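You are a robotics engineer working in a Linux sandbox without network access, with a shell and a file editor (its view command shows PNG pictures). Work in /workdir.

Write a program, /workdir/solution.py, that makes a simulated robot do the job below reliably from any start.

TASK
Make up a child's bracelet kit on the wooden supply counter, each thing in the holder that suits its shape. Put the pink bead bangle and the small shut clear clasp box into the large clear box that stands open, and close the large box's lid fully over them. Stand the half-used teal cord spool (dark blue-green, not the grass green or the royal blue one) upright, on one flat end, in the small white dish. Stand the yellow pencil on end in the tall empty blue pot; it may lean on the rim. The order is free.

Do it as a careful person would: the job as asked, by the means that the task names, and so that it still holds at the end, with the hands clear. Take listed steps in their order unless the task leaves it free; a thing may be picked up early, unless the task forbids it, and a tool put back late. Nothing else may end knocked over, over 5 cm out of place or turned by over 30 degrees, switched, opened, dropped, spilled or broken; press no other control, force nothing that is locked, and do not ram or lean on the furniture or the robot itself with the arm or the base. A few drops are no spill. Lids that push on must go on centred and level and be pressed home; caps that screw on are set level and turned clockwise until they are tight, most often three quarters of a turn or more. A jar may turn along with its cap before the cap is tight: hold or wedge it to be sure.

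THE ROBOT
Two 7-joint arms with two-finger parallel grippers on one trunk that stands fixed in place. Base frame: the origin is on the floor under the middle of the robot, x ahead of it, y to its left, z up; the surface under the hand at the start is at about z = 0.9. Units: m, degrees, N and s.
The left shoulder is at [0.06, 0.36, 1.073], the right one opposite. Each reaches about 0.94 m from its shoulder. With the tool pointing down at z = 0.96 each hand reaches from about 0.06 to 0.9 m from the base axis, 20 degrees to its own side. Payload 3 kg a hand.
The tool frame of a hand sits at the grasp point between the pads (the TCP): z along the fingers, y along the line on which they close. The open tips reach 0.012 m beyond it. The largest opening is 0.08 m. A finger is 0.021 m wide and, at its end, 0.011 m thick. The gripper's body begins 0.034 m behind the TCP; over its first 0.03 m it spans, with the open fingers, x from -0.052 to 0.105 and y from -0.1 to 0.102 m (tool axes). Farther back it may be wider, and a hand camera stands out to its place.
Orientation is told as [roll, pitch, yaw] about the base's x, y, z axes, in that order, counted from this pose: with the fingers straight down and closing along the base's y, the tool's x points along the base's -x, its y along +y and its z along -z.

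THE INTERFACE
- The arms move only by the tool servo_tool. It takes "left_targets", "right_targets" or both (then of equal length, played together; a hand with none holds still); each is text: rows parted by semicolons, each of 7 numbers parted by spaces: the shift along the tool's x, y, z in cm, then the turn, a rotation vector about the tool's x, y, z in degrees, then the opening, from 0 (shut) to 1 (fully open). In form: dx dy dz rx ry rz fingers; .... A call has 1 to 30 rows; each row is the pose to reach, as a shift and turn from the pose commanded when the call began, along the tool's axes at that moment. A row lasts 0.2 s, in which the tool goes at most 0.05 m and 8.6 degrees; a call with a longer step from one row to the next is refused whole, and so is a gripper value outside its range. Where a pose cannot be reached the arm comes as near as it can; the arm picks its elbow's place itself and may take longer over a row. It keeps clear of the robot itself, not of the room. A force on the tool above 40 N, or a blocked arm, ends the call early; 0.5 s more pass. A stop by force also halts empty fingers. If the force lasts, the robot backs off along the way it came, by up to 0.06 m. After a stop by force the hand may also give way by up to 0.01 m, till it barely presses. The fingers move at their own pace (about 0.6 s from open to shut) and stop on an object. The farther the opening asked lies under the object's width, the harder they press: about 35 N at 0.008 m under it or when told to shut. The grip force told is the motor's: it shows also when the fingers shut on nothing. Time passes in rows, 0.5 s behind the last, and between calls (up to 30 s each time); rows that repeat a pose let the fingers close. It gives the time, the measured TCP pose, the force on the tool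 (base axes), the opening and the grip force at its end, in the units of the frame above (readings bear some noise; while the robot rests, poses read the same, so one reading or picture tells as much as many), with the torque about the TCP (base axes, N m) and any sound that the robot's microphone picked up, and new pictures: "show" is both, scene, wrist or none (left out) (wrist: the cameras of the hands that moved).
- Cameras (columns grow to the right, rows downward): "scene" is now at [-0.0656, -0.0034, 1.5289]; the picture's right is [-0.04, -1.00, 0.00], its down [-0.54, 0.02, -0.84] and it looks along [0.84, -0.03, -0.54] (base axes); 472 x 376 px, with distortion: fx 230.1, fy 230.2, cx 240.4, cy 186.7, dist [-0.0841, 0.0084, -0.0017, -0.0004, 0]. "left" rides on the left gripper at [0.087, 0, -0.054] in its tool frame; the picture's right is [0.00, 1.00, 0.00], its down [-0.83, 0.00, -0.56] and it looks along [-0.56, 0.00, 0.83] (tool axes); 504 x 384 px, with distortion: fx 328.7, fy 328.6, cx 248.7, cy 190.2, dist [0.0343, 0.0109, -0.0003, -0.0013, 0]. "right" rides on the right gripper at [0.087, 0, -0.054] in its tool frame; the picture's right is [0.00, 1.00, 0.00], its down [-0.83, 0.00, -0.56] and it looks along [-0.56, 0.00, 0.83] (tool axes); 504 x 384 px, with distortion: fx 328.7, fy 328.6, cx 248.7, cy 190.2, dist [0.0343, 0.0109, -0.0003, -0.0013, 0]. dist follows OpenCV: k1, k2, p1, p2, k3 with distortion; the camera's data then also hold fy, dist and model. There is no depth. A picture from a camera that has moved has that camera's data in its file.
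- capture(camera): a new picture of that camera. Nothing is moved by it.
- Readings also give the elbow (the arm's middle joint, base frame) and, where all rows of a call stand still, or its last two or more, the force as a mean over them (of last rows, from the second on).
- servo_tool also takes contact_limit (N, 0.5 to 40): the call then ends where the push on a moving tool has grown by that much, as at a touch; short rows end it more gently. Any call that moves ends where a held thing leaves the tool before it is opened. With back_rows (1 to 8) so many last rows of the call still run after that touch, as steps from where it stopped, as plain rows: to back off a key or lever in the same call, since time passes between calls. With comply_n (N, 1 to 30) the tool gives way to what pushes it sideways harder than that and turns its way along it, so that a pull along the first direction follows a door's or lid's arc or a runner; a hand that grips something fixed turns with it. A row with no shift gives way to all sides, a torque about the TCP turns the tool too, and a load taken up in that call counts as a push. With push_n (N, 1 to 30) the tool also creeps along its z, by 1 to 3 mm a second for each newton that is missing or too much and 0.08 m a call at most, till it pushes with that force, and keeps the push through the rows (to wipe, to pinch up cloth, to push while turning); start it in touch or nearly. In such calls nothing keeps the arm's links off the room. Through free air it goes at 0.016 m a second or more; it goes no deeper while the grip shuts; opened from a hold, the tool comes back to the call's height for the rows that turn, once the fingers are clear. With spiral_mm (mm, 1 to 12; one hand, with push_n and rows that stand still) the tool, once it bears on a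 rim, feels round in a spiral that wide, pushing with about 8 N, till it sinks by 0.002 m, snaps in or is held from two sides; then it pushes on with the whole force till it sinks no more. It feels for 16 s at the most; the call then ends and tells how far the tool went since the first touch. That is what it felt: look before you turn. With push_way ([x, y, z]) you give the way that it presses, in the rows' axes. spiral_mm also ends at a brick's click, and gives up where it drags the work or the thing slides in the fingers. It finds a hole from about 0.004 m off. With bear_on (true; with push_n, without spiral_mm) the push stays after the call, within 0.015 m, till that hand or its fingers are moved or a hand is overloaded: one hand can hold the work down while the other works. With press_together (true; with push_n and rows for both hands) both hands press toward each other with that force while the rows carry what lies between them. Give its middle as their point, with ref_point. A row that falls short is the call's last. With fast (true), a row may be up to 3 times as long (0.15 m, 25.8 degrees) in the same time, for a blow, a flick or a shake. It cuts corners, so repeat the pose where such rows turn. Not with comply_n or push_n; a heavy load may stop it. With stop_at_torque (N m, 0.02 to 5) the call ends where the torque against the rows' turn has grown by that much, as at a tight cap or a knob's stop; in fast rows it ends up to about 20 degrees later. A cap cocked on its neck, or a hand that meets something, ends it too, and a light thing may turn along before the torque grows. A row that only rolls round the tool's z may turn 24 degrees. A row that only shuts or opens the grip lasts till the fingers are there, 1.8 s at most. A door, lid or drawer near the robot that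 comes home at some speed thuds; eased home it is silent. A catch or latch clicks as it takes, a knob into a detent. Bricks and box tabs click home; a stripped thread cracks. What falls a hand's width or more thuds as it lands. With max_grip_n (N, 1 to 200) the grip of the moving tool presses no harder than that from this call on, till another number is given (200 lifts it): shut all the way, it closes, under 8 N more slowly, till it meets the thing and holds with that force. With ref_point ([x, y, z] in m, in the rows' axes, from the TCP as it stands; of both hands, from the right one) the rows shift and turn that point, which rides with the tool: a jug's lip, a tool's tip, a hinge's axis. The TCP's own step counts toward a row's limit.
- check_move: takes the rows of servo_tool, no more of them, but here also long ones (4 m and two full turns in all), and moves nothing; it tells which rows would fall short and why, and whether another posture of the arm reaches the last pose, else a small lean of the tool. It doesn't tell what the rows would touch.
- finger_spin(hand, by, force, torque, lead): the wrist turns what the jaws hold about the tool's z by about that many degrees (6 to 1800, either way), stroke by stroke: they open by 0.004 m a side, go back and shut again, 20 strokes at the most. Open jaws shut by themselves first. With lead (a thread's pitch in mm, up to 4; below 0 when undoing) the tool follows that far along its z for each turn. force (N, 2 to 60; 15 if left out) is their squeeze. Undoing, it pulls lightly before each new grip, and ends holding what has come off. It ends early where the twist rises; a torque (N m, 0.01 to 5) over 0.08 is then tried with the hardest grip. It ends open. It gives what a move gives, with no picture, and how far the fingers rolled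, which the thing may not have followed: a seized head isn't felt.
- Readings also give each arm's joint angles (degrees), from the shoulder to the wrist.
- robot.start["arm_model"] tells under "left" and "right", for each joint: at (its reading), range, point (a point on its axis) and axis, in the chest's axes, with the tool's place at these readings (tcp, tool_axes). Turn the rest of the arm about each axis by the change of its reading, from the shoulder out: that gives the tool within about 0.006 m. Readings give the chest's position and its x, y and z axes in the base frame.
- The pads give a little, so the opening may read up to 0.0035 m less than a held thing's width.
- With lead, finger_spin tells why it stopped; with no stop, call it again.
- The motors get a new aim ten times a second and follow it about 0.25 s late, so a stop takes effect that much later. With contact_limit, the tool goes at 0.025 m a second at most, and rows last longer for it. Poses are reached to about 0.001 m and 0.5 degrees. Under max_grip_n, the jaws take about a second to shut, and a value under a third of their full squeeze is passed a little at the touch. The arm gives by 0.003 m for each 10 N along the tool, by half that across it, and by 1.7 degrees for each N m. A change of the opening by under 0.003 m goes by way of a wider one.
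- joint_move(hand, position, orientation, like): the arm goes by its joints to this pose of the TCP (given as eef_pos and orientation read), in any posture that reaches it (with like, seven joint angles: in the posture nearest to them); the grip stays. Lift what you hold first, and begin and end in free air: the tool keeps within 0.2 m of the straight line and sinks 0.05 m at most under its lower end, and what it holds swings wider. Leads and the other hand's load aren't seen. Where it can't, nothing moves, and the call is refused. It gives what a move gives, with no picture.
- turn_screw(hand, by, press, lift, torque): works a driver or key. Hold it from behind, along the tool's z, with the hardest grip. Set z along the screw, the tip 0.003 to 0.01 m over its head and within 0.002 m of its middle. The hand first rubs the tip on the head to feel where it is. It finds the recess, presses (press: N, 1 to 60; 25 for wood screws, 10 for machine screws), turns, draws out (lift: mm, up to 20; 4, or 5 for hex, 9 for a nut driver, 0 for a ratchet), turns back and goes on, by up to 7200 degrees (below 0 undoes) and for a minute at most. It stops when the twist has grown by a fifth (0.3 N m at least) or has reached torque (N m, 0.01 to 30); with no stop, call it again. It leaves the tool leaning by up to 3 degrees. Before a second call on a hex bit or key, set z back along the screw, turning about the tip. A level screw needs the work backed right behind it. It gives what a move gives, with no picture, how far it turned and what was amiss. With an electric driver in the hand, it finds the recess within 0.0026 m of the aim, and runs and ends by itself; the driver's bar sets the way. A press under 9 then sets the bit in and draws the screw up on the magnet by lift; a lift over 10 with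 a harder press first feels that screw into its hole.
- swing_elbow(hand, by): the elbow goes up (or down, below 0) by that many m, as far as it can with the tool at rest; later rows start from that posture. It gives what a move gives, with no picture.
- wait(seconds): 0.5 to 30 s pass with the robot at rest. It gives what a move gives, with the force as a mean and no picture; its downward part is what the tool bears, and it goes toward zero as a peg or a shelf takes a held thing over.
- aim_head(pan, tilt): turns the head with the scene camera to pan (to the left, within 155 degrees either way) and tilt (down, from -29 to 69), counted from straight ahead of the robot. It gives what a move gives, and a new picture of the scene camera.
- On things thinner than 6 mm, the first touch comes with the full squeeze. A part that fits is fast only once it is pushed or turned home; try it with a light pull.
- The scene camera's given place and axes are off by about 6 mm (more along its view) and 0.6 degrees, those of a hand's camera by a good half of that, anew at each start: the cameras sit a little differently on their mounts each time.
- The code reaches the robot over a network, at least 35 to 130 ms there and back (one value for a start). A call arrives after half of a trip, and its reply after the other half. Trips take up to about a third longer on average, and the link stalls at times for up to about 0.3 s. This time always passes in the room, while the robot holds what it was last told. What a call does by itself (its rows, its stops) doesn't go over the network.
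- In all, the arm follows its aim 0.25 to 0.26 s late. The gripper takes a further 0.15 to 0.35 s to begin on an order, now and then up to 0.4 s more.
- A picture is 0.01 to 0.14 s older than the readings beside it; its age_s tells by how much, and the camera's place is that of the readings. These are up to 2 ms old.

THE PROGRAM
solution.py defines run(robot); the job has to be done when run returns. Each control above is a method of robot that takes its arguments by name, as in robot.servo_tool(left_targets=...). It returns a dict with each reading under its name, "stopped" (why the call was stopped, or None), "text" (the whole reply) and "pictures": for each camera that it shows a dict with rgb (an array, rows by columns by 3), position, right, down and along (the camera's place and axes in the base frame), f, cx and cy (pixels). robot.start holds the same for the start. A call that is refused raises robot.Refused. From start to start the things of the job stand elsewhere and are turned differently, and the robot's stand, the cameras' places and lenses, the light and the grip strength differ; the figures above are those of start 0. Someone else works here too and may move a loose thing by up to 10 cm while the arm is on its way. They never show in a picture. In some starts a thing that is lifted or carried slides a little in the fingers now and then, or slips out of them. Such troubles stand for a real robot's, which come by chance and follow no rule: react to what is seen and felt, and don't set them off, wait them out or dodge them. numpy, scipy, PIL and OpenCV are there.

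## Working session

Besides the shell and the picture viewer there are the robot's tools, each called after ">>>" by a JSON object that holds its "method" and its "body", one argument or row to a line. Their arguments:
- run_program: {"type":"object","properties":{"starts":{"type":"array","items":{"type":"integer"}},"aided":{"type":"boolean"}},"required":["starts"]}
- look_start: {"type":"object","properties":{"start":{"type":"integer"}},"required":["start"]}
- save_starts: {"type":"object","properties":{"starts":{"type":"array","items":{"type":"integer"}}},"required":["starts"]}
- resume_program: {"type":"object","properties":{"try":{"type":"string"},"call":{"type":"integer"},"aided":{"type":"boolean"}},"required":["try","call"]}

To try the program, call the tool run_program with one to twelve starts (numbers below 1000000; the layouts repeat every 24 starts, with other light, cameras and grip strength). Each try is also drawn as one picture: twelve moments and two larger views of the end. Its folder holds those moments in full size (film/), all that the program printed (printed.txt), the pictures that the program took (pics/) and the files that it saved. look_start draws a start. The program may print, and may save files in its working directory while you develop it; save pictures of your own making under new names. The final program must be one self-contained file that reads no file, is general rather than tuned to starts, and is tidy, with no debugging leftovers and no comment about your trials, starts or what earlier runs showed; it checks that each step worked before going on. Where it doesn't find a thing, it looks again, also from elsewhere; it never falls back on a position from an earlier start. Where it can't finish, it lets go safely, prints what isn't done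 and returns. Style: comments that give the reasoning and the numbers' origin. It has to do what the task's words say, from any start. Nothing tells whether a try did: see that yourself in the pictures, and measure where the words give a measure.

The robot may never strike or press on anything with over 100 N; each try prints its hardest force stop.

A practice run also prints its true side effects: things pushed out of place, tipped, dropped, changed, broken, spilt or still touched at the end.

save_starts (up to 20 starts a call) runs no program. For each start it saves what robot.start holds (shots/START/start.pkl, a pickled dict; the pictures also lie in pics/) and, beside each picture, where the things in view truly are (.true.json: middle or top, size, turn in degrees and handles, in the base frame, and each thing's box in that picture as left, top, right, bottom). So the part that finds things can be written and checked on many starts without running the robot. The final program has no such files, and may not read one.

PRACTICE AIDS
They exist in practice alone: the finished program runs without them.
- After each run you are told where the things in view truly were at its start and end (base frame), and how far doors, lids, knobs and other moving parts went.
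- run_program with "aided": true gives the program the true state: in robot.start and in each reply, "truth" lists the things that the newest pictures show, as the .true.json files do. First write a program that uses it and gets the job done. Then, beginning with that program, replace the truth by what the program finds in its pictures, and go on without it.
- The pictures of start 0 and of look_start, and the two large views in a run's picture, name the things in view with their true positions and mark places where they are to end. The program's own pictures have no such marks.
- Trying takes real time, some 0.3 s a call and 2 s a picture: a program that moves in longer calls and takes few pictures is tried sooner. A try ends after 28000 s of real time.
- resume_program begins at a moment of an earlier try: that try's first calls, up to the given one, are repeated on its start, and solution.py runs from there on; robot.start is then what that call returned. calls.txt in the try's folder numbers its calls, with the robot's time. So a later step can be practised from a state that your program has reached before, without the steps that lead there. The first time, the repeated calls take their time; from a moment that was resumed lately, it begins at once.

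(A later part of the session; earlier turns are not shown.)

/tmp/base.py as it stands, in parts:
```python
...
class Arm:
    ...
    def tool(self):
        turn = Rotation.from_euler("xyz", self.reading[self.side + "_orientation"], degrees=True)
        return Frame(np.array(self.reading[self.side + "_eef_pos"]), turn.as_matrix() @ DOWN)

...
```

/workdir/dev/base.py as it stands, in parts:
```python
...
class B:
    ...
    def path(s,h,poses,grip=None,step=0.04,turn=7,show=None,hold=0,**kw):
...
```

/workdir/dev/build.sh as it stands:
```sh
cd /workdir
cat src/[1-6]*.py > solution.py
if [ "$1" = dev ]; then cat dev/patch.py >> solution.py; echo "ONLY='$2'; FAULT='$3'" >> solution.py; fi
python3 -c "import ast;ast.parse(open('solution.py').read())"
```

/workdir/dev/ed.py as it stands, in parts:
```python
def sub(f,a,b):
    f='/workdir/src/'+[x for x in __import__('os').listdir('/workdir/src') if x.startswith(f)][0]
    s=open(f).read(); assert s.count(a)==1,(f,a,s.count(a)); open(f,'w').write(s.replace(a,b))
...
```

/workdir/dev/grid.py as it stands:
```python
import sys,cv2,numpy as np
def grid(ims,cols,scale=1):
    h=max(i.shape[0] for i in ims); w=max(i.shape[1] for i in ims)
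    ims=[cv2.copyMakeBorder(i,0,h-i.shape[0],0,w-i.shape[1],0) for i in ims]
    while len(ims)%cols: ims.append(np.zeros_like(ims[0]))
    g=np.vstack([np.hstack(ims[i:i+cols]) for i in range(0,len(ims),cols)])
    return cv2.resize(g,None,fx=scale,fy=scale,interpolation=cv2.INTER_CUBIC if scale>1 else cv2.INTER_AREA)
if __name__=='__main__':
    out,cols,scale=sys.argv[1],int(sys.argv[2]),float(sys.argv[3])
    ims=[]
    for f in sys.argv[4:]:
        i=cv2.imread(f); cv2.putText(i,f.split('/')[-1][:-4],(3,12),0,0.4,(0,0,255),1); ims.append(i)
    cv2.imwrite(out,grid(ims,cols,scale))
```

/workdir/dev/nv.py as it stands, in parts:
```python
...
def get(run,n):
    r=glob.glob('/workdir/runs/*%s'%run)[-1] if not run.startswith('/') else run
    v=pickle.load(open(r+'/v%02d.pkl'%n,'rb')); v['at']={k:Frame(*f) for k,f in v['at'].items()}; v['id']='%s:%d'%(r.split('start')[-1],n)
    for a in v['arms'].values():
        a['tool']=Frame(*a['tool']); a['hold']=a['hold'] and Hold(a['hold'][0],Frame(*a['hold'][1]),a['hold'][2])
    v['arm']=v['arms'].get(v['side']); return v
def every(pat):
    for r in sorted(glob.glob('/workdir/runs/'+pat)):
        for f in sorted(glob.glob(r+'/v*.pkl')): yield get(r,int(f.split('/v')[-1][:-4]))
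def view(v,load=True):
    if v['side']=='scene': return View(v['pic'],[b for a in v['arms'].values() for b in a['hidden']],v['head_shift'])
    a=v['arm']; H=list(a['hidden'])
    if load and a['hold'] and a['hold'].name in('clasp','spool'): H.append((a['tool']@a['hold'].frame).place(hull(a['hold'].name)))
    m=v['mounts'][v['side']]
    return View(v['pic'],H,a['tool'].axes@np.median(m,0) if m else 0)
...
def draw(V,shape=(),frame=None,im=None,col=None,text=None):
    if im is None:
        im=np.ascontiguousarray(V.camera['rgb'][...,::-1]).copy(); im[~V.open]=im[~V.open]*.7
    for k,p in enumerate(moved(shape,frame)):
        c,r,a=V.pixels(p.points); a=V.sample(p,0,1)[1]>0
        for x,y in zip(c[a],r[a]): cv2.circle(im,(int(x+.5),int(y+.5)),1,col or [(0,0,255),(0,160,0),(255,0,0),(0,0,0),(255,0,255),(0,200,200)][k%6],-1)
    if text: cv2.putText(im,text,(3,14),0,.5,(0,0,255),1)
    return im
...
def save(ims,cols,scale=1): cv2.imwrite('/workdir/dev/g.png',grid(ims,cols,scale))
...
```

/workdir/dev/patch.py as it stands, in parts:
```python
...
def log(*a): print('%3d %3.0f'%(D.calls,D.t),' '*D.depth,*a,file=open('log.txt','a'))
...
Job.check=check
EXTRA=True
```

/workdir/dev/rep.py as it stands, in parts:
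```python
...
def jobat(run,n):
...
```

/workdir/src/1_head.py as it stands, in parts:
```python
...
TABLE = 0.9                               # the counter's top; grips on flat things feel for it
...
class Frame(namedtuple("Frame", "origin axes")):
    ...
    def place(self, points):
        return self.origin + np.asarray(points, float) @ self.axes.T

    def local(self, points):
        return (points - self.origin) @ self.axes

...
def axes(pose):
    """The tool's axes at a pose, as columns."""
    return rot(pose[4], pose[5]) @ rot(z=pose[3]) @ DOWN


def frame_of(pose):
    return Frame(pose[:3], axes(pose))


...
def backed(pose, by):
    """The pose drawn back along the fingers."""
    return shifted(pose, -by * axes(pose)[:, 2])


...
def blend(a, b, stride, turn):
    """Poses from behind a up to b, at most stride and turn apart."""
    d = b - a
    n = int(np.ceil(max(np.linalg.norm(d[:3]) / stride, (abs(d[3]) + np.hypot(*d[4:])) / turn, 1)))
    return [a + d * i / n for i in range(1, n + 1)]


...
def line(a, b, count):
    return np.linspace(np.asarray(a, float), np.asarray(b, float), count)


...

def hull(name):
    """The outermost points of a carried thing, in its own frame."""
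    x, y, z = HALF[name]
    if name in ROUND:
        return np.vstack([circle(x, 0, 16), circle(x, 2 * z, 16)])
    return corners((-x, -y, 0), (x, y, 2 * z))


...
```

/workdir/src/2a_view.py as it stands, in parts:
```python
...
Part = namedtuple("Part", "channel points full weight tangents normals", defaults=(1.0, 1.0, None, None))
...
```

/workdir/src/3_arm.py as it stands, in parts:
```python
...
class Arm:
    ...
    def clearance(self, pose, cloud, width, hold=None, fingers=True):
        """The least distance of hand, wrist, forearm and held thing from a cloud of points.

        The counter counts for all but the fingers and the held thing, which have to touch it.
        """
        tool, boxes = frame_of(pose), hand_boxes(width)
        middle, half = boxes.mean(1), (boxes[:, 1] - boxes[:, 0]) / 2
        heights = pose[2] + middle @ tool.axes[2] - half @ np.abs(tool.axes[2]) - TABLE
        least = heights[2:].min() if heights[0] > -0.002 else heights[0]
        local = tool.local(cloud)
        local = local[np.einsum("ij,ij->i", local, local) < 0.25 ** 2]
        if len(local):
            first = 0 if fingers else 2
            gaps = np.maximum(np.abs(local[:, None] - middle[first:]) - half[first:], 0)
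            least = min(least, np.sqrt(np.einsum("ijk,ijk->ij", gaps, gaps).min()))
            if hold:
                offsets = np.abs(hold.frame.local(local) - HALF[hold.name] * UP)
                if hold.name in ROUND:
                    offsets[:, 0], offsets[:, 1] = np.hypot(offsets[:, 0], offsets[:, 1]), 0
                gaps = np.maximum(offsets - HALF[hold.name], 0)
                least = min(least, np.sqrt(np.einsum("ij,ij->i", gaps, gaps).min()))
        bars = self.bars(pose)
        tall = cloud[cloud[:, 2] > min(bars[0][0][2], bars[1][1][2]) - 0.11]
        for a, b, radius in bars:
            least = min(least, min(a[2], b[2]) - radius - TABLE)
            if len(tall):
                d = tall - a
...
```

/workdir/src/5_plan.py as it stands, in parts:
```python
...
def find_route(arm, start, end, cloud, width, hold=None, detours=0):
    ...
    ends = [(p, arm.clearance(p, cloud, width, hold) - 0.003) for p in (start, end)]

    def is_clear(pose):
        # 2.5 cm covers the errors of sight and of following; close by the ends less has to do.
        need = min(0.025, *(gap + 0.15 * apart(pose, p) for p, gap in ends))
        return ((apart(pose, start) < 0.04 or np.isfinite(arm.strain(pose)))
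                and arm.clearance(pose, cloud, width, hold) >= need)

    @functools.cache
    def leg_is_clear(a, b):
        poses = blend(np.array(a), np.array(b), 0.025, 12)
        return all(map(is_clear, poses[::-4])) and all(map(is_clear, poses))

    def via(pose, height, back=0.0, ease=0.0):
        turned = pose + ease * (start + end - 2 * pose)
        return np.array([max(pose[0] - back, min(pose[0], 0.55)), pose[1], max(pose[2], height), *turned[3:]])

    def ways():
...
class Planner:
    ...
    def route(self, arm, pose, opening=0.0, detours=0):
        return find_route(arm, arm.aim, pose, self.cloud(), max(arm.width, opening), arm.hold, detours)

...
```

>>> {"method": "run_program", "body": {
  "starts": [150,152,154,155,156,157],
  "aided": true
}}

```text
start 150: the program ran to its end; ended at 112 s after 52 calls; force stops 0; side effects: none; picture: runs/037_start150/film.png
truly, at the start (base frame, m): bead bangle middle [0.712, -0.344, 0.904], turned -178.0 degrees; card box middle [0.728, -0.022, 0.918], turned -179.0 degrees; clasp box middle [0.592, -0.345, 0.904], turned -164.0 degrees; card box lid middle [0.729, -0.091, 0.991], turned to 100.1 degrees (shut 0.0, open 170.0); half-used cord spool middle [0.691, 0.172, 0.923], turned 61.0 degrees; sorting dish middle [0.862, 0.078, 0.916], turned -96.0 degrees; pencil middle [0.572, 0.141, 0.904], turned 134.0 degrees; spare tool pot middle [0.745, 0.299, 0.955], turned -168.0 degrees; clasp box lid middle [0.592, -0.345, 0.912], turned to -0.0 degrees (shut 0.0, open 170.0); lobster clasp middle [0.566, -0.341, 0.903], turned -156.0 degrees; lobster clasp middle [0.569, -0.351, 0.903], turned 7.0 degrees; lobster clasp middle [0.572, -0.362, 0.903], turned -177.0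 degrees; bead jar lid middle [0.9, 0.21, 0.994], turned -90.0 degrees; bead jar middle [0.9, 0.21, 0.949], turned -90.0 degrees
truly, at the end (base frame, m): bead bangle middle [0.712, -0.344, 0.904], turned -178.0 degrees; card box middle [0.728, -0.022, 0.918], turned -179.0 degrees; clasp box middle [0.592, -0.345, 0.904], turned -164.0 degrees; card box lid middle [0.729, -0.091, 0.991], turned to 100.1 degrees (shut 0.0, open 170.0); half-used cord spool middle [0.691, 0.172, 0.923], turned 61.0 degrees; sorting dish middle [0.862, 0.078, 0.916], turned -96.0 degrees; pencil middle [0.762, 0.303, 0.97], turned 54.0 degrees; spare tool pot middle [0.743, 0.297, 0.955], turned -168.0 degrees; clasp box lid middle [0.592, -0.345, 0.912], turned to -0.0 degrees (shut 0.0, open 170.0)
truly, parts that move: card box lid turns from 0 (shut) to 170 (open) degrees: 100.1 at the start, 100.1 to 100.1 on the way, 100.1 at the end; clasp box lid turns from 0 (shut) to 170 (open) degrees: -0 at the start, -0 to -0 on the way, -0 at the end; top supply unit drawer slides from 0 (shut) to 475 (open) mm: 0 at the start, 0 to 0 on the way, 0 at the end; second supply unit drawer slides from 0 (shut) to 475 (open) mm: 0 at the start, 0 to 0 on the way, 0 at the end
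The kit is made up.

start 152: the program ran to its end; ended at 112 s after 50 calls; force stops 0; side effects: none; picture: runs/037_start152/film.png
truly, at the start (base frame, m): bead bangle middle [0.749, -0.382, 0.904], turned -137.0 degrees; card box middle [0.594, -0.211, 0.918], turned -5.0 degrees; clasp box middle [0.762, -0.249, 0.904], turned -8.0 degrees; card box lid middle [0.6, -0.142, 0.991], turned to 100.1 degrees (shut 0.0, open 170.0); half-used cord spool middle [0.613, -0.028, 0.923], turned 45.0 degrees; sorting dish middle [0.867, -0.069, 0.916], turned -136.0 degrees; pencil middle [0.528, 0.191, 0.904], turned 133.0 degrees; spare tool pot middle [0.696, 0.159, 0.955], turned 135.0 degrees; bead jar lid middle [0.85, 0.21, 0.994], turned -90.0 degrees; spray bottle trigger middle [0.864, -0.304, 1.125], turned to -0.0 degrees (shut 0.0, open 20.0); bead jar middle [0.85, 0.21, 0.949], turned -90.0 degrees
truly, at the end (base frame, m): bead bangle middle [0.749, -0.382, 0.904], turned -137.0 degrees; card box middle [0.594, -0.211, 0.918], turned -5.0 degrees; clasp box middle [0.762, -0.249, 0.904], turned -8.0 degrees; card box lid middle [0.6, -0.142, 0.991], turned to 100.1 degrees (shut 0.0, open 170.0); half-used cord spool middle [0.613, -0.028, 0.923], turned 45.0 degrees; sorting dish middle [0.867, -0.069, 0.916], turned -136.0 degrees; pencil middle [0.696, 0.17, 0.97], turned 94.0 degrees; spare tool pot middle [0.691, 0.154, 0.955], turned 134.0 degrees
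truly, parts that move: card box lid turns from 0 (shut) to 170 (open) degrees: 100.1 at the start, 100.1 to 100.1 on the way, 100.1 at the end; spray bottle trigger turns from 0 (shut) to 20 (open) degrees: -0 at the start, -0 to -0 on the way, -0 at the end; clasp box lid turns from 0 (shut) to 170 (open) degrees: -0 at the start, -0 to -0 on the way, -0 at the end; top supply unit drawer slides from 0 (shut) to 475 (open) mm: 0 at the start, 0 to 0 on the way, 0 at the end; second supply unit drawer slides from 0 (shut) to 475 (open) mm: 0 at the start, 0 to 0 on the way, 0 at the end
The kit is made up.

start 154: the program ran to its end; ended at 115 s after 49 calls; force stops 0; side effects: none; picture: runs/037_start154/film.png
truly, at the start (base frame, m): bead bangle middle [0.526, -0.398, 0.904], turned 33.0 degrees; card box middle [0.624, -0.214, 0.918], turned 29.0 degrees; clasp box middle [0.756, -0.405, 0.904], turned -96.0 degrees; card box lid middle [0.59, -0.155, 0.991], turned to 100.1 degrees (shut 0.0, open 170.0); half-used cord spool middle [0.699, 0.143, 0.923], turned -73.0 degrees; sorting dish middle [0.797, 0.029, 0.916], turned 91.0 degrees; pencil middle [0.53, 0.157, 0.904], turned 83.0 degrees; spare tool pot middle [0.651, 0.291, 0.955], turned -173.0 degrees; bead jar lid middle [0.85, 0.21, 0.994], turned -90.0 degrees; spray bottle trigger middle [0.864, -0.304, 1.125], turned to -0.0 degrees (shut 0.0, open 20.0); bead jar middle [0.85, 0.21, 0.949], turned -90.0 degrees
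truly, at the end (base frame, m): bead bangle middle [0.526, -0.398, 0.904], turned 33.0 degrees; card box middle [0.624, -0.214, 0.918], turned 29.0 degrees; clasp box middle [0.756, -0.405, 0.904], turned -96.0 degrees; card box lid middle [0.59, -0.155, 0.991], turned to 100.1 degrees (shut 0.0, open 170.0); half-used cord spool middle [0.699, 0.143, 0.923], turned -73.0 degrees; sorting dish middle [0.797, 0.029, 0.916], turned 91.0 degrees; pencil middle [0.605, 0.291, 0.987], turned -1.0 degrees; spare tool pot middle [0.651, 0.291, 0.955], turned -173.0 degrees
truly, parts that move: card box lid turns from 0 (shut) to 170 (open) degrees: 100.1 at the start, 100.1 to 100.1 on the way, 100.1 at the end; spray bottle trigger turns from 0 (shut) to 20 (open) degrees: -0 at the start, -0 to -0 on the way, -0 at the end; clasp box lid turns from 0 (shut) to 170 (open) degrees: -0 at the start, -0 to -0 on the way, -0 at the end; top supply unit drawer slides from 0 (shut) to 475 (open) mm: 0 at the start, 0 to 0 on the way, 0 at the end; second supply unit drawer slides from 0 (shut) to 475 (open) mm: 0 at the start, 0 to 0 on the way, 0 at the end
The kit is made up.

start 155: the program ran to its end; ended at 159 s after 72 calls; force stops 0; side effects: none; picture: runs/037_start155/film.png
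truly, at the start (base frame, m): bead bangle middle [0.677, -0.34, 0.904], turned -106.0 degrees; card box middle [0.799, -0.134, 0.918], turned -89.0 degrees; clasp box middle [0.694, -0.214, 0.904], turned -60.0 degrees; card box lid middle [0.867, -0.133, 0.991], turned to 100.1 degrees (shut 0.0, open 170.0); half-used cord spool middle [0.613, 0.091, 0.923], turned -95.0 degrees; sorting dish middle [0.856, 0.054, 0.916], turned 179.0 degrees; pencil middle [0.541, 0.228, 0.904], turned 83.0 degrees; spare tool pot middle [0.688, 0.236, 0.955], turned -9.0 degrees; spray bottle trigger middle [0.914, -0.304, 1.125], turned to -0.0 degrees (shut 0.0, open 20.0); clasp box lid middle [0.693, -0.214, 0.912], turned to -0.0 degrees (shut 0.0, open 170.0); lobster clasp middle [0.705, -0.234, 0.903], turned 108.0 degrees; bead jar lid middle [0.9, 0.21, 0.994], turned -90.0 degrees
truly, at the end (base frame, m): bead bangle middle [0.677, -0.34, 0.904], turned -106.0 degrees; card box middle [0.799, -0.134, 0.918], turned -89.0 degrees; clasp box middle [0.694, -0.214, 0.904], turned -60.0 degrees; card box lid middle [0.867, -0.133, 0.991], turned to 100.1 degrees (shut 0.0, open 170.0); half-used cord spool middle [0.614, 0.091, 0.923], turned -95.0 degrees; sorting dish middle [0.856, 0.054, 0.916], turned 179.0 degrees; pencil middle [0.654, 0.205, 0.987], turned 33.0 degrees; spare tool pot middle [0.688, 0.236, 0.955], turned -9.0 degrees
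truly, parts that move: card box lid turns from 0 (shut) to 170 (open) degrees: 100.1 at the start, 100.1 to 100.1 on the way, 100.1 at the end; spray bottle trigger turns from 0 (shut) to 20 (open) degrees: -0 at the start, -0 to -0 on the way, -0 at the end; clasp box lid turns from 0 (shut) to 170 (open) degrees: -0 at the start, -0 to -0 on the way, -0 at the end; top supply unit drawer slides from 0 (shut) to 475 (open) mm: 0 at the start, 0 to 0 on the way, 0 at the end; second supply unit drawer slides from 0 (shut) to 475 (open) mm: 0 at the start, 0 to 0 on the way, 0 at the end
The pencil slipped out of the fingers.
The kit is made up.

start 156: the program ran to its end; ended at 105 s after 49 calls; force stops 0; side effects: none; picture: runs/037_start156/film.png
truly, at the start (base frame, m): bead bangle middle [0.53, -0.414, 0.904], turned 134.0 degrees; card box middle [0.808, -0.19, 0.918], turned -12.0 degrees; clasp box middle [0.56, -0.123, 0.904], turned -89.0 degrees; card box lid middle [0.823, -0.122, 0.991], turned to 100.1 degrees (shut 0.0, open 170.0); half-used cord spool middle [0.447, 0.132, 0.923], turned -57.0 degrees; sorting dish middle [0.73, 0.042, 0.916], turned 18.0 degrees; pencil middle [0.527, 0.156, 0.904], turned -75.0 degrees; spare tool pot middle [0.656, 0.182, 0.955], turned 79.0 degrees; spray bottle trigger middle [0.814, -0.304, 1.125], turned to -0.0 degrees (shut 0.0, open 20.0); bead jar lid middle [0.8, 0.21, 0.994], turned -90.0 degrees
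truly, at the end (base frame, m): bead bangle middle [0.53, -0.414, 0.904], turned 134.0 degrees; card box middle [0.808, -0.19, 0.918], turned -12.0 degrees; clasp box middle [0.56, -0.123, 0.904], turned -89.0 degrees; card box lid middle [0.823, -0.122, 0.991], turned to 100.1 degrees (shut 0.0, open 170.0); half-used cord spool middle [0.447, 0.132, 0.923], turned -57.0 degrees; sorting dish middle [0.73, 0.042, 0.916], turned 18.0 degrees; pencil middle [0.609, 0.183, 0.988], turned -10.0 degrees; spare tool pot middle [0.656, 0.182, 0.955], turned 79.0 degrees; microfibre cloth middle [0.557, -0.582, 0.903]
truly, parts that move: card box lid turns from 0 (shut) to 170 (open) degrees: 100.1 at the start, 100.1 to 100.1 on the way, 100.1 at the end; spray bottle trigger turns from 0 (shut) to 20 (open) degrees: -0 at the start, -0 to -0 on the way, -0 at the end; clasp box lid turns from 0 (shut) to 170 (open) degrees: -0 at the start, -0 to -0 on the way, -0 at the end; top supply unit drawer slides from 0 (shut) to 475 (open) mm: 0 at the start, 0 to 0 on the way, 0 at the end; second supply unit drawer slides from 0 (shut) to 475 (open) mm: 0 at the start, 0 to 0 on the way, 0 at the end
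The kit is made up.

start 157: the program ran to its end; ended at 107 s after 49 calls; force stops 0; side effects: none; picture: runs/037_start157/film.png
truly, at the start (base frame, m): bead bangle middle [0.51, -0.146, 0.904], turned 75.0 degrees; card box middle [0.738, -0.177, 0.918], turned -84.0 degrees; clasp box middle [0.571, -0.33, 0.904], turned -46.0 degrees; card box lid middle [0.806, -0.17, 0.991], turned to 100.1 degrees (shut 0.0, open 170.0); half-used cord spool middle [0.669, 0.102, 0.923], turned 169.0 degrees; sorting dish middle [0.528, 0.136, 0.916], turned -151.0 degrees; pencil middle [0.523, 0.298, 0.904], turned -101.0 degrees; spare tool pot middle [0.698, 0.252, 0.955], turned -68.0 degrees; spray bottle trigger middle [0.864, -0.304, 1.125], turned to -0.0 degrees (shut 0.0, open 20.0); clasp box lid middle [0.57, -0.33, 0.912], turned to -0.0 degrees (shut 0.0, open 170.0); lobster clasp middle [0.596, -0.339, 0.903], turned -59.0 degrees; lobster clasp middle [0.587, -0.347, 0.903], turned 126.0 degrees; lobster clasp middle [0.58, -0.355, 0.903], turned -38.0 degrees; spray bottle middle [0.87, -0.34, 1.035], turned -80.0 degrees; bead jar lid middle [0.85, 0.21, 0.994], turned -90.0 degrees
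truly, at the end (base frame, m): bead bangle middle [0.51, -0.146, 0.904], turned 75.0 degrees; card box middle [0.738, -0.177, 0.918], turned -84.0 degrees; clasp box middle [0.571, -0.33, 0.904], turned -46.0 degrees; card box lid middle [0.806, -0.17, 0.991], turned to 100.1 degrees (shut 0.0, open 170.0); half-used cord spool middle [0.669, 0.102, 0.923], turned 169.0 degrees; sorting dish middle [0.528, 0.136, 0.916], turned -151.0 degrees; pencil middle [0.729, 0.285, 0.987], turned -136.0 degrees; spare tool pot middle [0.698, 0.252, 0.955], turned -68.0 degrees; clasp box lid middle [0.57, -0.33, 0.912], turned to -0.0 degrees (shut 0.0, open 170.0)
truly, parts that move: card box lid turns from 0 (shut) to 170 (open) degrees: 100.1 at the start, 100.1 to 100.1 on the way, 100.1 at the end; spray bottle trigger turns from 0 (shut) to 20 (open) degrees: -0 at the start, -0 to -0 on the way, -0 at the end; clasp box lid turns from 0 (shut) to 170 (open) degrees: -0 at the start, -0 to -0 on the way, -0 at the end; top supply unit drawer slides from 0 (shut) to 475 (open) mm: 0 at the start, 0 to 0 on the way, 0 at the end; dial turns from 0 (shut) to 355 (open) degrees: 0 at the start, 0 to 0 on the way, 0 at the end
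The kit is made up.
```

```bash
cd /workdir; grep -h "read_hold\|SLIP" runs/037_*/log.txt | cut -c1-150; cat > /tmp/p2.py <<'E'
import sys; sys.path.insert(0,'/workdir/dev')
from nv import *
ims=[]
for v in every('037_*'):
    a=v['arm']
    if not a or not a['hold'] or a['hold'].name!='pencil': continue
    V=view(v); f=a['tool']@a['hold'].frame
    sh=[Part('yellow',line((-.086,s*.004,.004),(.086,s*.004,.004),30)) for s in(1,-1)]
    print(v['id'],a['hold'].frame.place([0,0,.004]),a['hold'].frame.axes[:,0], 1000*a['tool'].local(np.array(v['T']['pencil']['centre'])))
    im=np.ascontiguousarray(V.camera['rgb'][...,::-1]).copy(); V.open[:]=True
    ims.append(draw(V,sh,f,im,text=v['id']))
save(ims,3)
E
python3 /tmp/p2.py
```

```text
 34  77   read_hold -> v12  slide [0. 0. 0.] turn [0. 0. 0.] !! err 4 12 °53 tilt 88/76 
 35  81   read_hold -> v12  slide [0. 0. 0.] turn [0. 0. 0.] !! err 3 14 °64 tilt 88/74 
 34  83   read_hold -> v12 1.19(0.97) slide [0. 0. 0.] turn [0. 0. 0.] err -0 1 °2 tilt 88/92 
 30  80    still_holds -> SLIP at [ 0.534  0.175  0.951 82.7   11.804 -1.512] 
 57 127   read_hold -> v18  slide [0. 0. 0.] turn [0. 0. 0.] err -2 2 °1 tilt 88/84 
 34  74   read_hold -> v12  slide [0. 0. 0.] turn [0. 0. 0.] err 1 -0 °-0 tilt 88/92 
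 34  78   read_hold -> v12 1.22(0.97) slide [0. 0. 0.] turn [0. 0. 0.] err 0 -1 °1 tilt 88/92 
150:11 [-0.056  0.     0.023] [-0.978  0.     0.208] [-49.512  -0.06    9.412]
152:11 [ 0.05  -0.     0.036] [ 0.914 -0.     0.407] [53.914 -0.322 21.462]
154:11 [ 0.05  -0.     0.036] [ 0.914 -0.     0.407] [51.406 -0.302 36.843]
155:17 [ 0.036 -0.     0.029] [ 0.914 -0.     0.407] [35.2    0.577 31.544]
156:11 [-0.05   0.     0.036] [-0.914  0.     0.407] [-46.093   0.025  34.99 ]
157:11 [ 0.05  -0.     0.036] [ 0.914 -0.     0.407] [50.193  0.348 35.078]
```

View /workdir/dev/g.png

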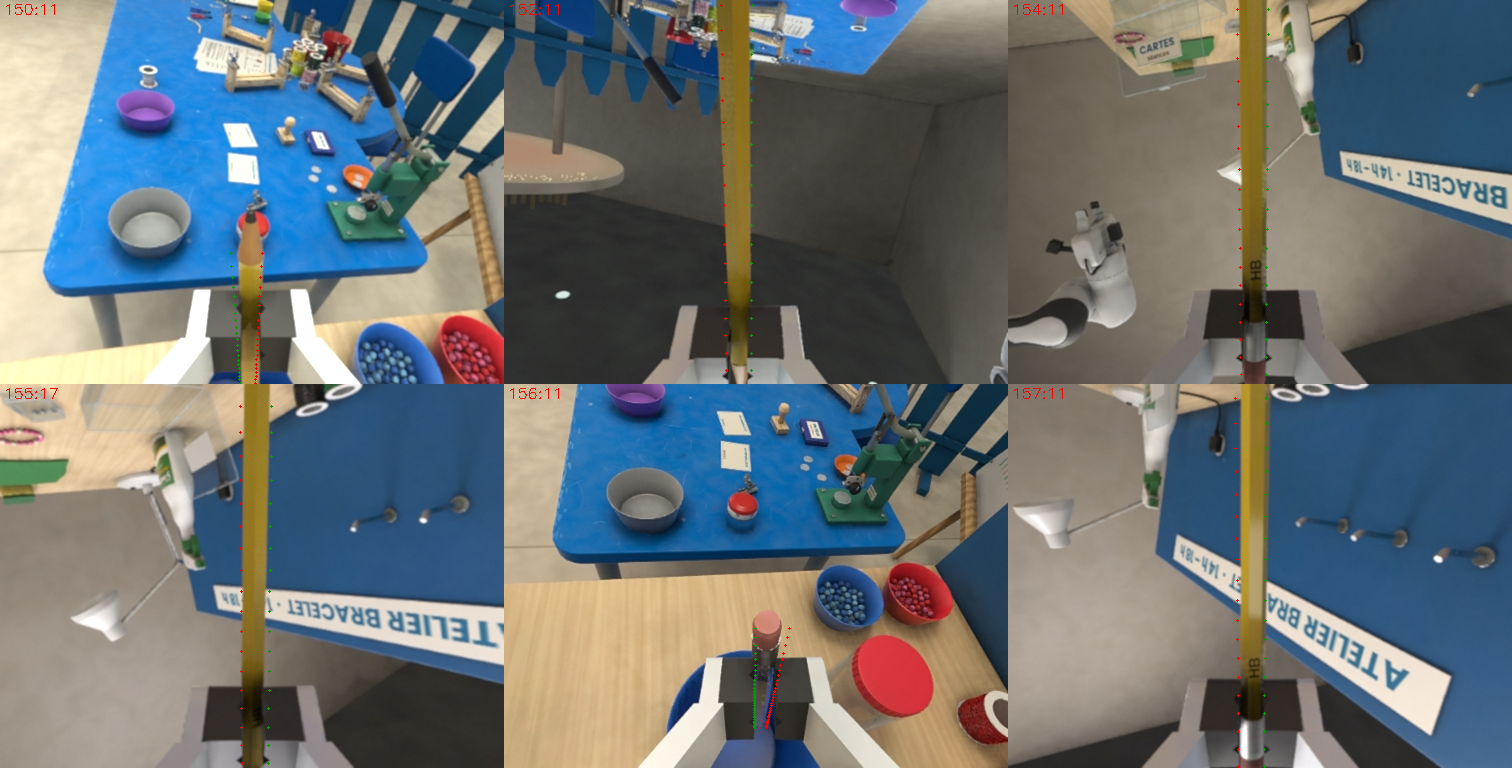

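```bash
cd /workdir; cat > /tmp/p3.py <<'E'
import sys; sys.path.insert(0,'/workdir/dev')
from nv import *
for r in sorted(glob.glob('/workdir/runs/0*_start*')):
    k=int(r.split('/')[-1][:3])
    if k<17 or not os.path.exists(r+'/log.txt'): continue
    n=len(glob.glob(r+'/v*.pkl'))
    vs=[get(r,i) for i in range(max(9,n-8),n+1)]
    held=[v for v in vs if v['side']=='scene' and any(a['hold'] and a['hold'].name=='pencil' for a in v['arms'].values())]
    if not held or 'pencil' not in held[0]['now']: continue
    v=held[0]; a=[a for a in v['arms'].values() if a['hold']][0]
    t=v['T']['pencil']; c=a['tool'].local(np.array(t['centre'])); m=a['hold'].frame.place([0,0,.004])
    ang=lambda p:np.degrees(np.arctan2(p[2],abs(p[0])))
    print(r[-11:],'L%2d'%(int(r.split('start')[-1])%24),'x %4.0f turn %5.1f len %5.1f'%(1000*m[0],ang(c)-ang(m),1000*(np.linalg.norm(c)-np.linalg.norm(m))),'tilt',t['tilt'],'w %.4f'%a['width'])
E
python3 /tmp/p3.py | sort -k2,3 -V | awk '{print}' | head -90
```

```text
19_start106 L10 x   50 turn   0.3 len   3.2 tilt 92 w 0.0066
37_start154 L10 x   50 turn   0.1 len   2.0 tilt 92 w 0.0067
21_start131 L11 x  -56 turn   1.0 len  -2.0 tilt 80 w 0.0055
37_start155 L11 x   36 turn   2.7 len   0.6 tilt 84 w 0.0054
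17_start108 L12 x  -50 turn   0.3 len  -6.1 tilt 79 w 0.0061
21_start132 L12 x  -50 turn   1.9 len  -7.4 tilt 79 w 0.0062
24_start132 L12 x  -50 turn   1.4 len  -7.4 tilt 79 w 0.0059
37_start156 L12 x  -50 turn   1.3 len  -3.5 tilt 92 w 0.0059
28_start133 L13 x   50 turn  -0.1 len   1.5 tilt 92 w 0.0069
37_start157 L13 x   50 turn  -0.6 len  -0.0 tilt 92 w 0.0068
28_start134 L14 x   50 turn  -0.0 len   0.1 tilt 91 w 0.0060
20_start112 L16 x   56 turn   1.8 len   1.0 tilt 97 w 0.0065
20_start113 L17 x   50 turn  -0.1 len   2.6 tilt 92 w 0.0065
24_start113 L17 x   50 turn   1.9 len   3.4 tilt 93 w 0.0068
28_start137 L17 x   50 turn   0.7 len  -1.2 tilt 92 w 0.0062
20_start114 L18 x  -56 turn   1.0 len  -5.1 tilt 79 w 0.0058
20_start115 L19 x   50 turn   0.3 len  -0.7 tilt 92 w 0.0061
21_start116 L20 x   50 turn   0.1 len  -0.7 tilt 93 w 0.0061
24_start117 L21 x   50 turn   1.1 len  -1.9 tilt 92 w 0.0063
21_start118 L22 x   50 turn  -0.5 len  -0.2 tilt 93 w 0.0060
21_start119 L23 x   56 turn  -1.4 len   1.2 tilt 94 w 0.0067
28_start143 L23 x   50 turn   2.0 len   0.2 tilt 94 w 0.0066
017_start96 L 0 x   50 turn   1.6 len   3.0 tilt 93 w 0.0066
017_start97 L 1 x   50 turn -18.8 len  -5.0 tilt 72 w 0.0066
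017_start98 L 2 x   50 turn  -0.5 len   2.4 tilt 92 w 0.0061
017_start99 L 3 x   50 turn   0.9 len   0.7 tilt 92 w 0.0060
17_start100 L 4 x  -56 turn -13.9 len  -6.6 tilt 66 w 0.0069
36_start148 L 4 x   50 turn  -0.4 len  -0.0 tilt 91 w 0.0061
17_start101 L 5 x  -56 turn   4.1 len  -3.5 tilt 81 w 0.0065
36_start149 L 5 x   50 turn   0.3 len  -3.9 tilt 92 w 0.0059
19_start102 L 6 x  -57 turn -11.1 len  -7.5 tilt 69 w 0.0056
36_start150 L 6 x  -56 turn -11.8 len  -5.5 tilt 76 w 0.0058
37_start150 L 6 x  -56 turn -11.5 len -10.6 tilt 76 w 0.0054
19_start103 L 7 x   50 turn   0.3 len  -1.2 tilt 92 w 0.0068
36_start151 L 7 x   50 turn   3.3 len   3.2 tilt 95 w 0.0067
19_start104 L 8 x   50 turn -17.3 len  -4.2 tilt 79 w 0.0060
20_start104 L 8 x   50 turn  51.5 len -48.8 tilt 92 w 0.0056
24_start104 L 8 x   50 turn -16.5 len  -4.3 tilt 79 w 0.0056
36_start152 L 8 x   50 turn -13.4 len  -2.9 tilt 74 w 0.0055
37_start152 L 8 x   50 turn -13.9 len  -3.2 tilt 74 w 0.0053
19_start105 L 9 x   50 turn  -0.2 len   2.3 tilt 93 w 0.0068
36_start153 L 9 x   50 turn   0.2 len   1.6 tilt 92 w 0.0067
```

```bash
cd /workdir; cat dev/rep.py; sed -n 28,36p runs/037_start152/calls.txt | cut -c1-300; ls runs/037_start152 runs/037_start152/film | head -50; grep -A3 "choose -> pencil" runs/037_start15[02]/log.txt | cut -c1-150
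```

```text
# rebuild a Job from a saved view
import sys; sys.path.insert(0,'/workdir/dev')
from offplan import *
import nv
def jobat(run,n):
    v=nv.get(run,n); s=int(v['id'].split(':')[0])%24
    j=job(s)
    for k,f in v['at'].items(): j.at[k]=Frame(*f)
    j.sight.lid=v['lid']
    for a in j.arms:
        a.aim=v['arms'][a.side]['aim'].copy(); h=v['arms'][a.side]['hold']; a.hold=h and Hold(h[0],Frame(*h[1]),h[2])
        a.reading=dict(a.reading); a.reading[a.side+'_grip_width']=v['arms'][a.side]['width']
    return j
28 68.4 s servo_tool
29 71.8 s servo_tool
30 73.2 s servo_tool
31 73.7 s check_move
32 77.2 s servo_tool
33 80.9 s servo_tool
34 81.0 s capture
35 81.2 s capture
36 81.8 s check_move
runs/037_start152:
calls.txt
film
film.png
log.txt
pics
printed.txt
solution.py
v01.pkl
v02.pkl
v03.pkl
v04.pkl
v05.pkl
v06.pkl
v07.pkl
v08.pkl
v09.pkl
v10.pkl
v11.pkl
v12.pkl
v13.pkl
v14.pkl
v15.pkl

runs/037_start152/film:
00_0s.png
01_8s.png
02_13s.png
03_27s.png
04_54s.png
05_60s.png
06_73s.png
07_81s.png
08_89s.png
09_95s.png
10_101s.png
11_112s.png
runs/037_start150/log.txt: 20  26   choose -> pencil left  [  0.529   0.181   0.915 -45.882  -8.615  -8.354] 
runs/037_start150/log.txt- 22  56   track -> v9 pencil True 1.06(0.97) err 3 -3 °0 tilt 0/0 
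runs/037_start150/log.txt- 24  58   track -> v10 pencil True 1.04(0.97) err 4 -5 °0 tilt 0/0 
runs/037_start150/log.txt- 26  64    feel -> True left 5.2 mm 
--
runs/037_start152/log.txt: 20  27   choose -> pencil right  [  0.489   0.234   0.916 132.533 -17.685 -16.224] 
runs/037_start152/log.txt- 23  60   track -> v9 pencil True 1.01(0.83) err -2 0 °1 tilt 0/0 
runs/037_start152/log.txt- 25  62   track -> v10 pencil True 1.00(0.83) err -1 -0 °1 tilt 0/0 
runs/037_start152/log.txt- 27  68    feel -> True left 4.8 mm 
```

```bash
cd /workdir; sed -n 1,40p old/offplan.py | head -5; ls dev/offplan.py; cat > /tmp/p4.py <<'E'
import sys; sys.path.insert(0,'/workdir/dev')
from rep import *
for run in ('037_start150','037_start152','037_start154'):
    j=jobat(run,11); v=nv.get(run,10); arm=[a for a in j.arms if a.hold][0]; end=arm.aim.copy()
    st=v['arms'][arm.side]['aim'].copy(); st=backed(st,-0.022); st[2]+=0.035; arm.aim=st
    way=j.planner.route(arm,end)
    print(run,np.array([st]+way))
    print([round(1000*((frame_of(p)@arm.hold.frame).place(hull('pencil'))[:,2].min()-TABLE)) for a,b in zip([st]+way,way) for p in blend(a,b,.025,7.5)])
E
python3 /tmp/p4.py
```

```text
import sys,pickle,json,time,numpy as np
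sys.path.insert(0,'/workdir'); import solution as S
np.set_printoptions(precision=2,suppress=True,linewidth=200)
TN={'box':'card box','clasp':'clasp box','bangle':'bead bangle','spool':'half-used cord spool','dish':'sorting dish','pencil':'pencil','pot':'spare tool pot'}
OFF={0:(0,0),1:(.05,0),2:(0,-.05),3:(.05,0),4:(0,0),5:(.05,.05),6:(.05,0),7:(0,0),8:(.05,0),9:(.1,0),10:(.05,0),11:(.1,0),12:(0,0),13:(.05,0),14:(.05,0),15:(.1,0),16:(.1,0),17:(0,.05),18:(.05,.05),19:(.05,-.05),20:(0,.05),21:(.05,0),22:(0,0),23:(.05,-.05)}
dev/offplan.py
037_start150 [[  0.531   0.182   0.958 -45.888  -8.58   -8.318]
 [  0.531   0.182   0.958 -63.954  26.157 -11.693]
 [  0.563   0.285   1.176 -72.988  43.525 -13.381]
 [  0.713   0.285   1.176 -91.054  78.262 -16.756]]
[35, 27, 18, 9, 1, -8, -17, -26, -8, 11, 29, 48, 66, 85, 104, 123, 142, 161, 154, 148, 143, 139, 136, 134, 133, 132]
037_start152 [[  0.483   0.237   0.958 133.856 -17.342 -16.663]
 [  0.483   0.237   0.958 115.048  16.11  -16.922]
 [  0.597   0.146   1.175 105.643  32.835 -17.051]
 [  0.667   0.146   1.175  86.835  66.287 -17.309]]
[33, 23, 13, 3, -8, -18, -28, -11, 6, 23, 39, 56, 73, 90, 107, 124, 141, 159, 152, 145, 140, 136, 133, 132, 132]
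037_start154 [[  0.523   0.09    0.958 -96.656  23.789  -2.776]
 [  0.523   0.09    1.14  -96.656  23.789  -2.776]
 [  0.624   0.303   1.175 -87.151 -66.163 -17.238]]
[65, 87, 110, 133, 155, 178, 201, 224, 210, 197, 185, 173, 162, 152, 144, 137, 132, 128, 126, 126, 128, 131]
```

```bash
cd /workdir; cat dev/ed.py; python3 - <<'E'
import sys; sys.path.insert(0,'dev')
from ed import *
sub('3','''        The counter counts for all but the fingers and the held thing, which have to touch it.
''','''        The counter counts too, for all but the fingers, which have to touch it.
''')
sub('3','''        local = tool.local(cloud)
''','''        if hold:
            least = min(least, (tool @ hold.frame).place(hull(hold.name))[:, 2].min() - TABLE)
        local = tool.local(cloud)
''')
sub('1','''def hull(name):''','''@functools.cache
def hull(name):''')
E
sh dev/build.sh dev pencil; python3 /tmp/p4.py; grep -n "hull(" src/* | cut -c1-150
```

```text
def sub(f,a,b):
    f='/workdir/src/'+[x for x in __import__('os').listdir('/workdir/src') if x.startswith(f)][0]
    s=open(f).read(); assert s.count(a)==1,(f,a,s.count(a)); open(f,'w').write(s.replace(a,b))
def between(f,a,b,new):
    f='/workdir/src/'+[x for x in __import__('os').listdir('/workdir/src') if x.startswith(f)][0]
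    s=open(f).read(); assert s.count(a)==1,(f,a,s.count(a)); i=s.index(a); j=s.index(b,i) if b else len(s); open(f,'w').write(s[:i]+new+s[j:])
037_start150 [[  0.531   0.182   0.958 -45.888  -8.58   -8.318]
 [  0.531   0.182   1.025 -63.954  26.157 -11.693]
 [  0.713   0.285   1.176 -72.988  43.525 -13.381]
 [  0.713   0.285   1.176 -91.054  78.262 -16.756]]
[43, 44, 44, 43, 43, 42, 42, 41, 52, 62, 73, 84, 95, 105, 116, 127, 138, 149, 161, 154, 148, 143, 139, 136, 134, 133, 132]
037_start152 [[  0.483   0.237   0.958 133.856 -17.342 -16.663]
 [  0.483   0.237   1.025 115.048  16.11  -16.922]
 [  0.597   0.146   1.175 105.643  32.835 -17.051]
 [  0.667   0.146   1.175  86.835  66.287 -17.309]]
[42, 42, 42, 41, 40, 40, 39, 52, 65, 78, 92, 105, 118, 132, 145, 159, 152, 145, 140, 136, 133, 132, 132]
037_start154 [[  0.523   0.09    0.958 -96.656  23.789  -2.776]
 [  0.523   0.09    1.14  -96.656  23.789  -2.776]
 [  0.624   0.303   1.175 -87.151 -66.163 -17.238]]
[65, 87, 110, 133, 155, 178, 201, 224, 210, 197, 185, 173, 162, 152, 144, 137, 132, 128, 126, 126, 128, 131]
src/1_head.py:162:def hull(name):
src/3_arm.py:108:            least = min(least, (tool @ hold.frame).place(hull(hold.name))[:, 2].min() - TABLE)
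src/4_sight.py:41:        load = [(tool @ arm.hold.frame).place(hull(arm.hold.name))] if bulky else []
src/4_sight.py:61:        points = inside.place(hull(name))
src/4_sight.py:73:        return HOLDER[name] == "box" and self.at[name].place(hull(name))[:, 2].max() > TABLE + BOX[2] + 0.002
src/4_sight.py:186:                sunk = max(TABLE - found.frame.place(hull(name))[:, 2].min(), 0)
src/4_sight.py:197:            height = TABLE + DISH_FLOOR * in_dish - ((hull("spool") - SPOOL_H / 2 * UP) @ turn[2]).min()
src/5_plan.py:199:        low = (hull(hold.name) @ lying.T).min(0)
src/5_plan.py:262:        return self.at["box"].local(self.at[name].place(hull(name)))
src/6_job.py:302:        lowest = (arm.tool @ arm.hold.frame).place(hull(arm.hold.name))[:, 2].min()
```

```bash
cd /workdir; sed -i 's/^EXTRA=True/EXTRA=False/' dev/patch.py; sh dev/build.sh dev clasp,bangle,lid,pencil clasp:lean,bangle:lean
```

```text
(no output)
```

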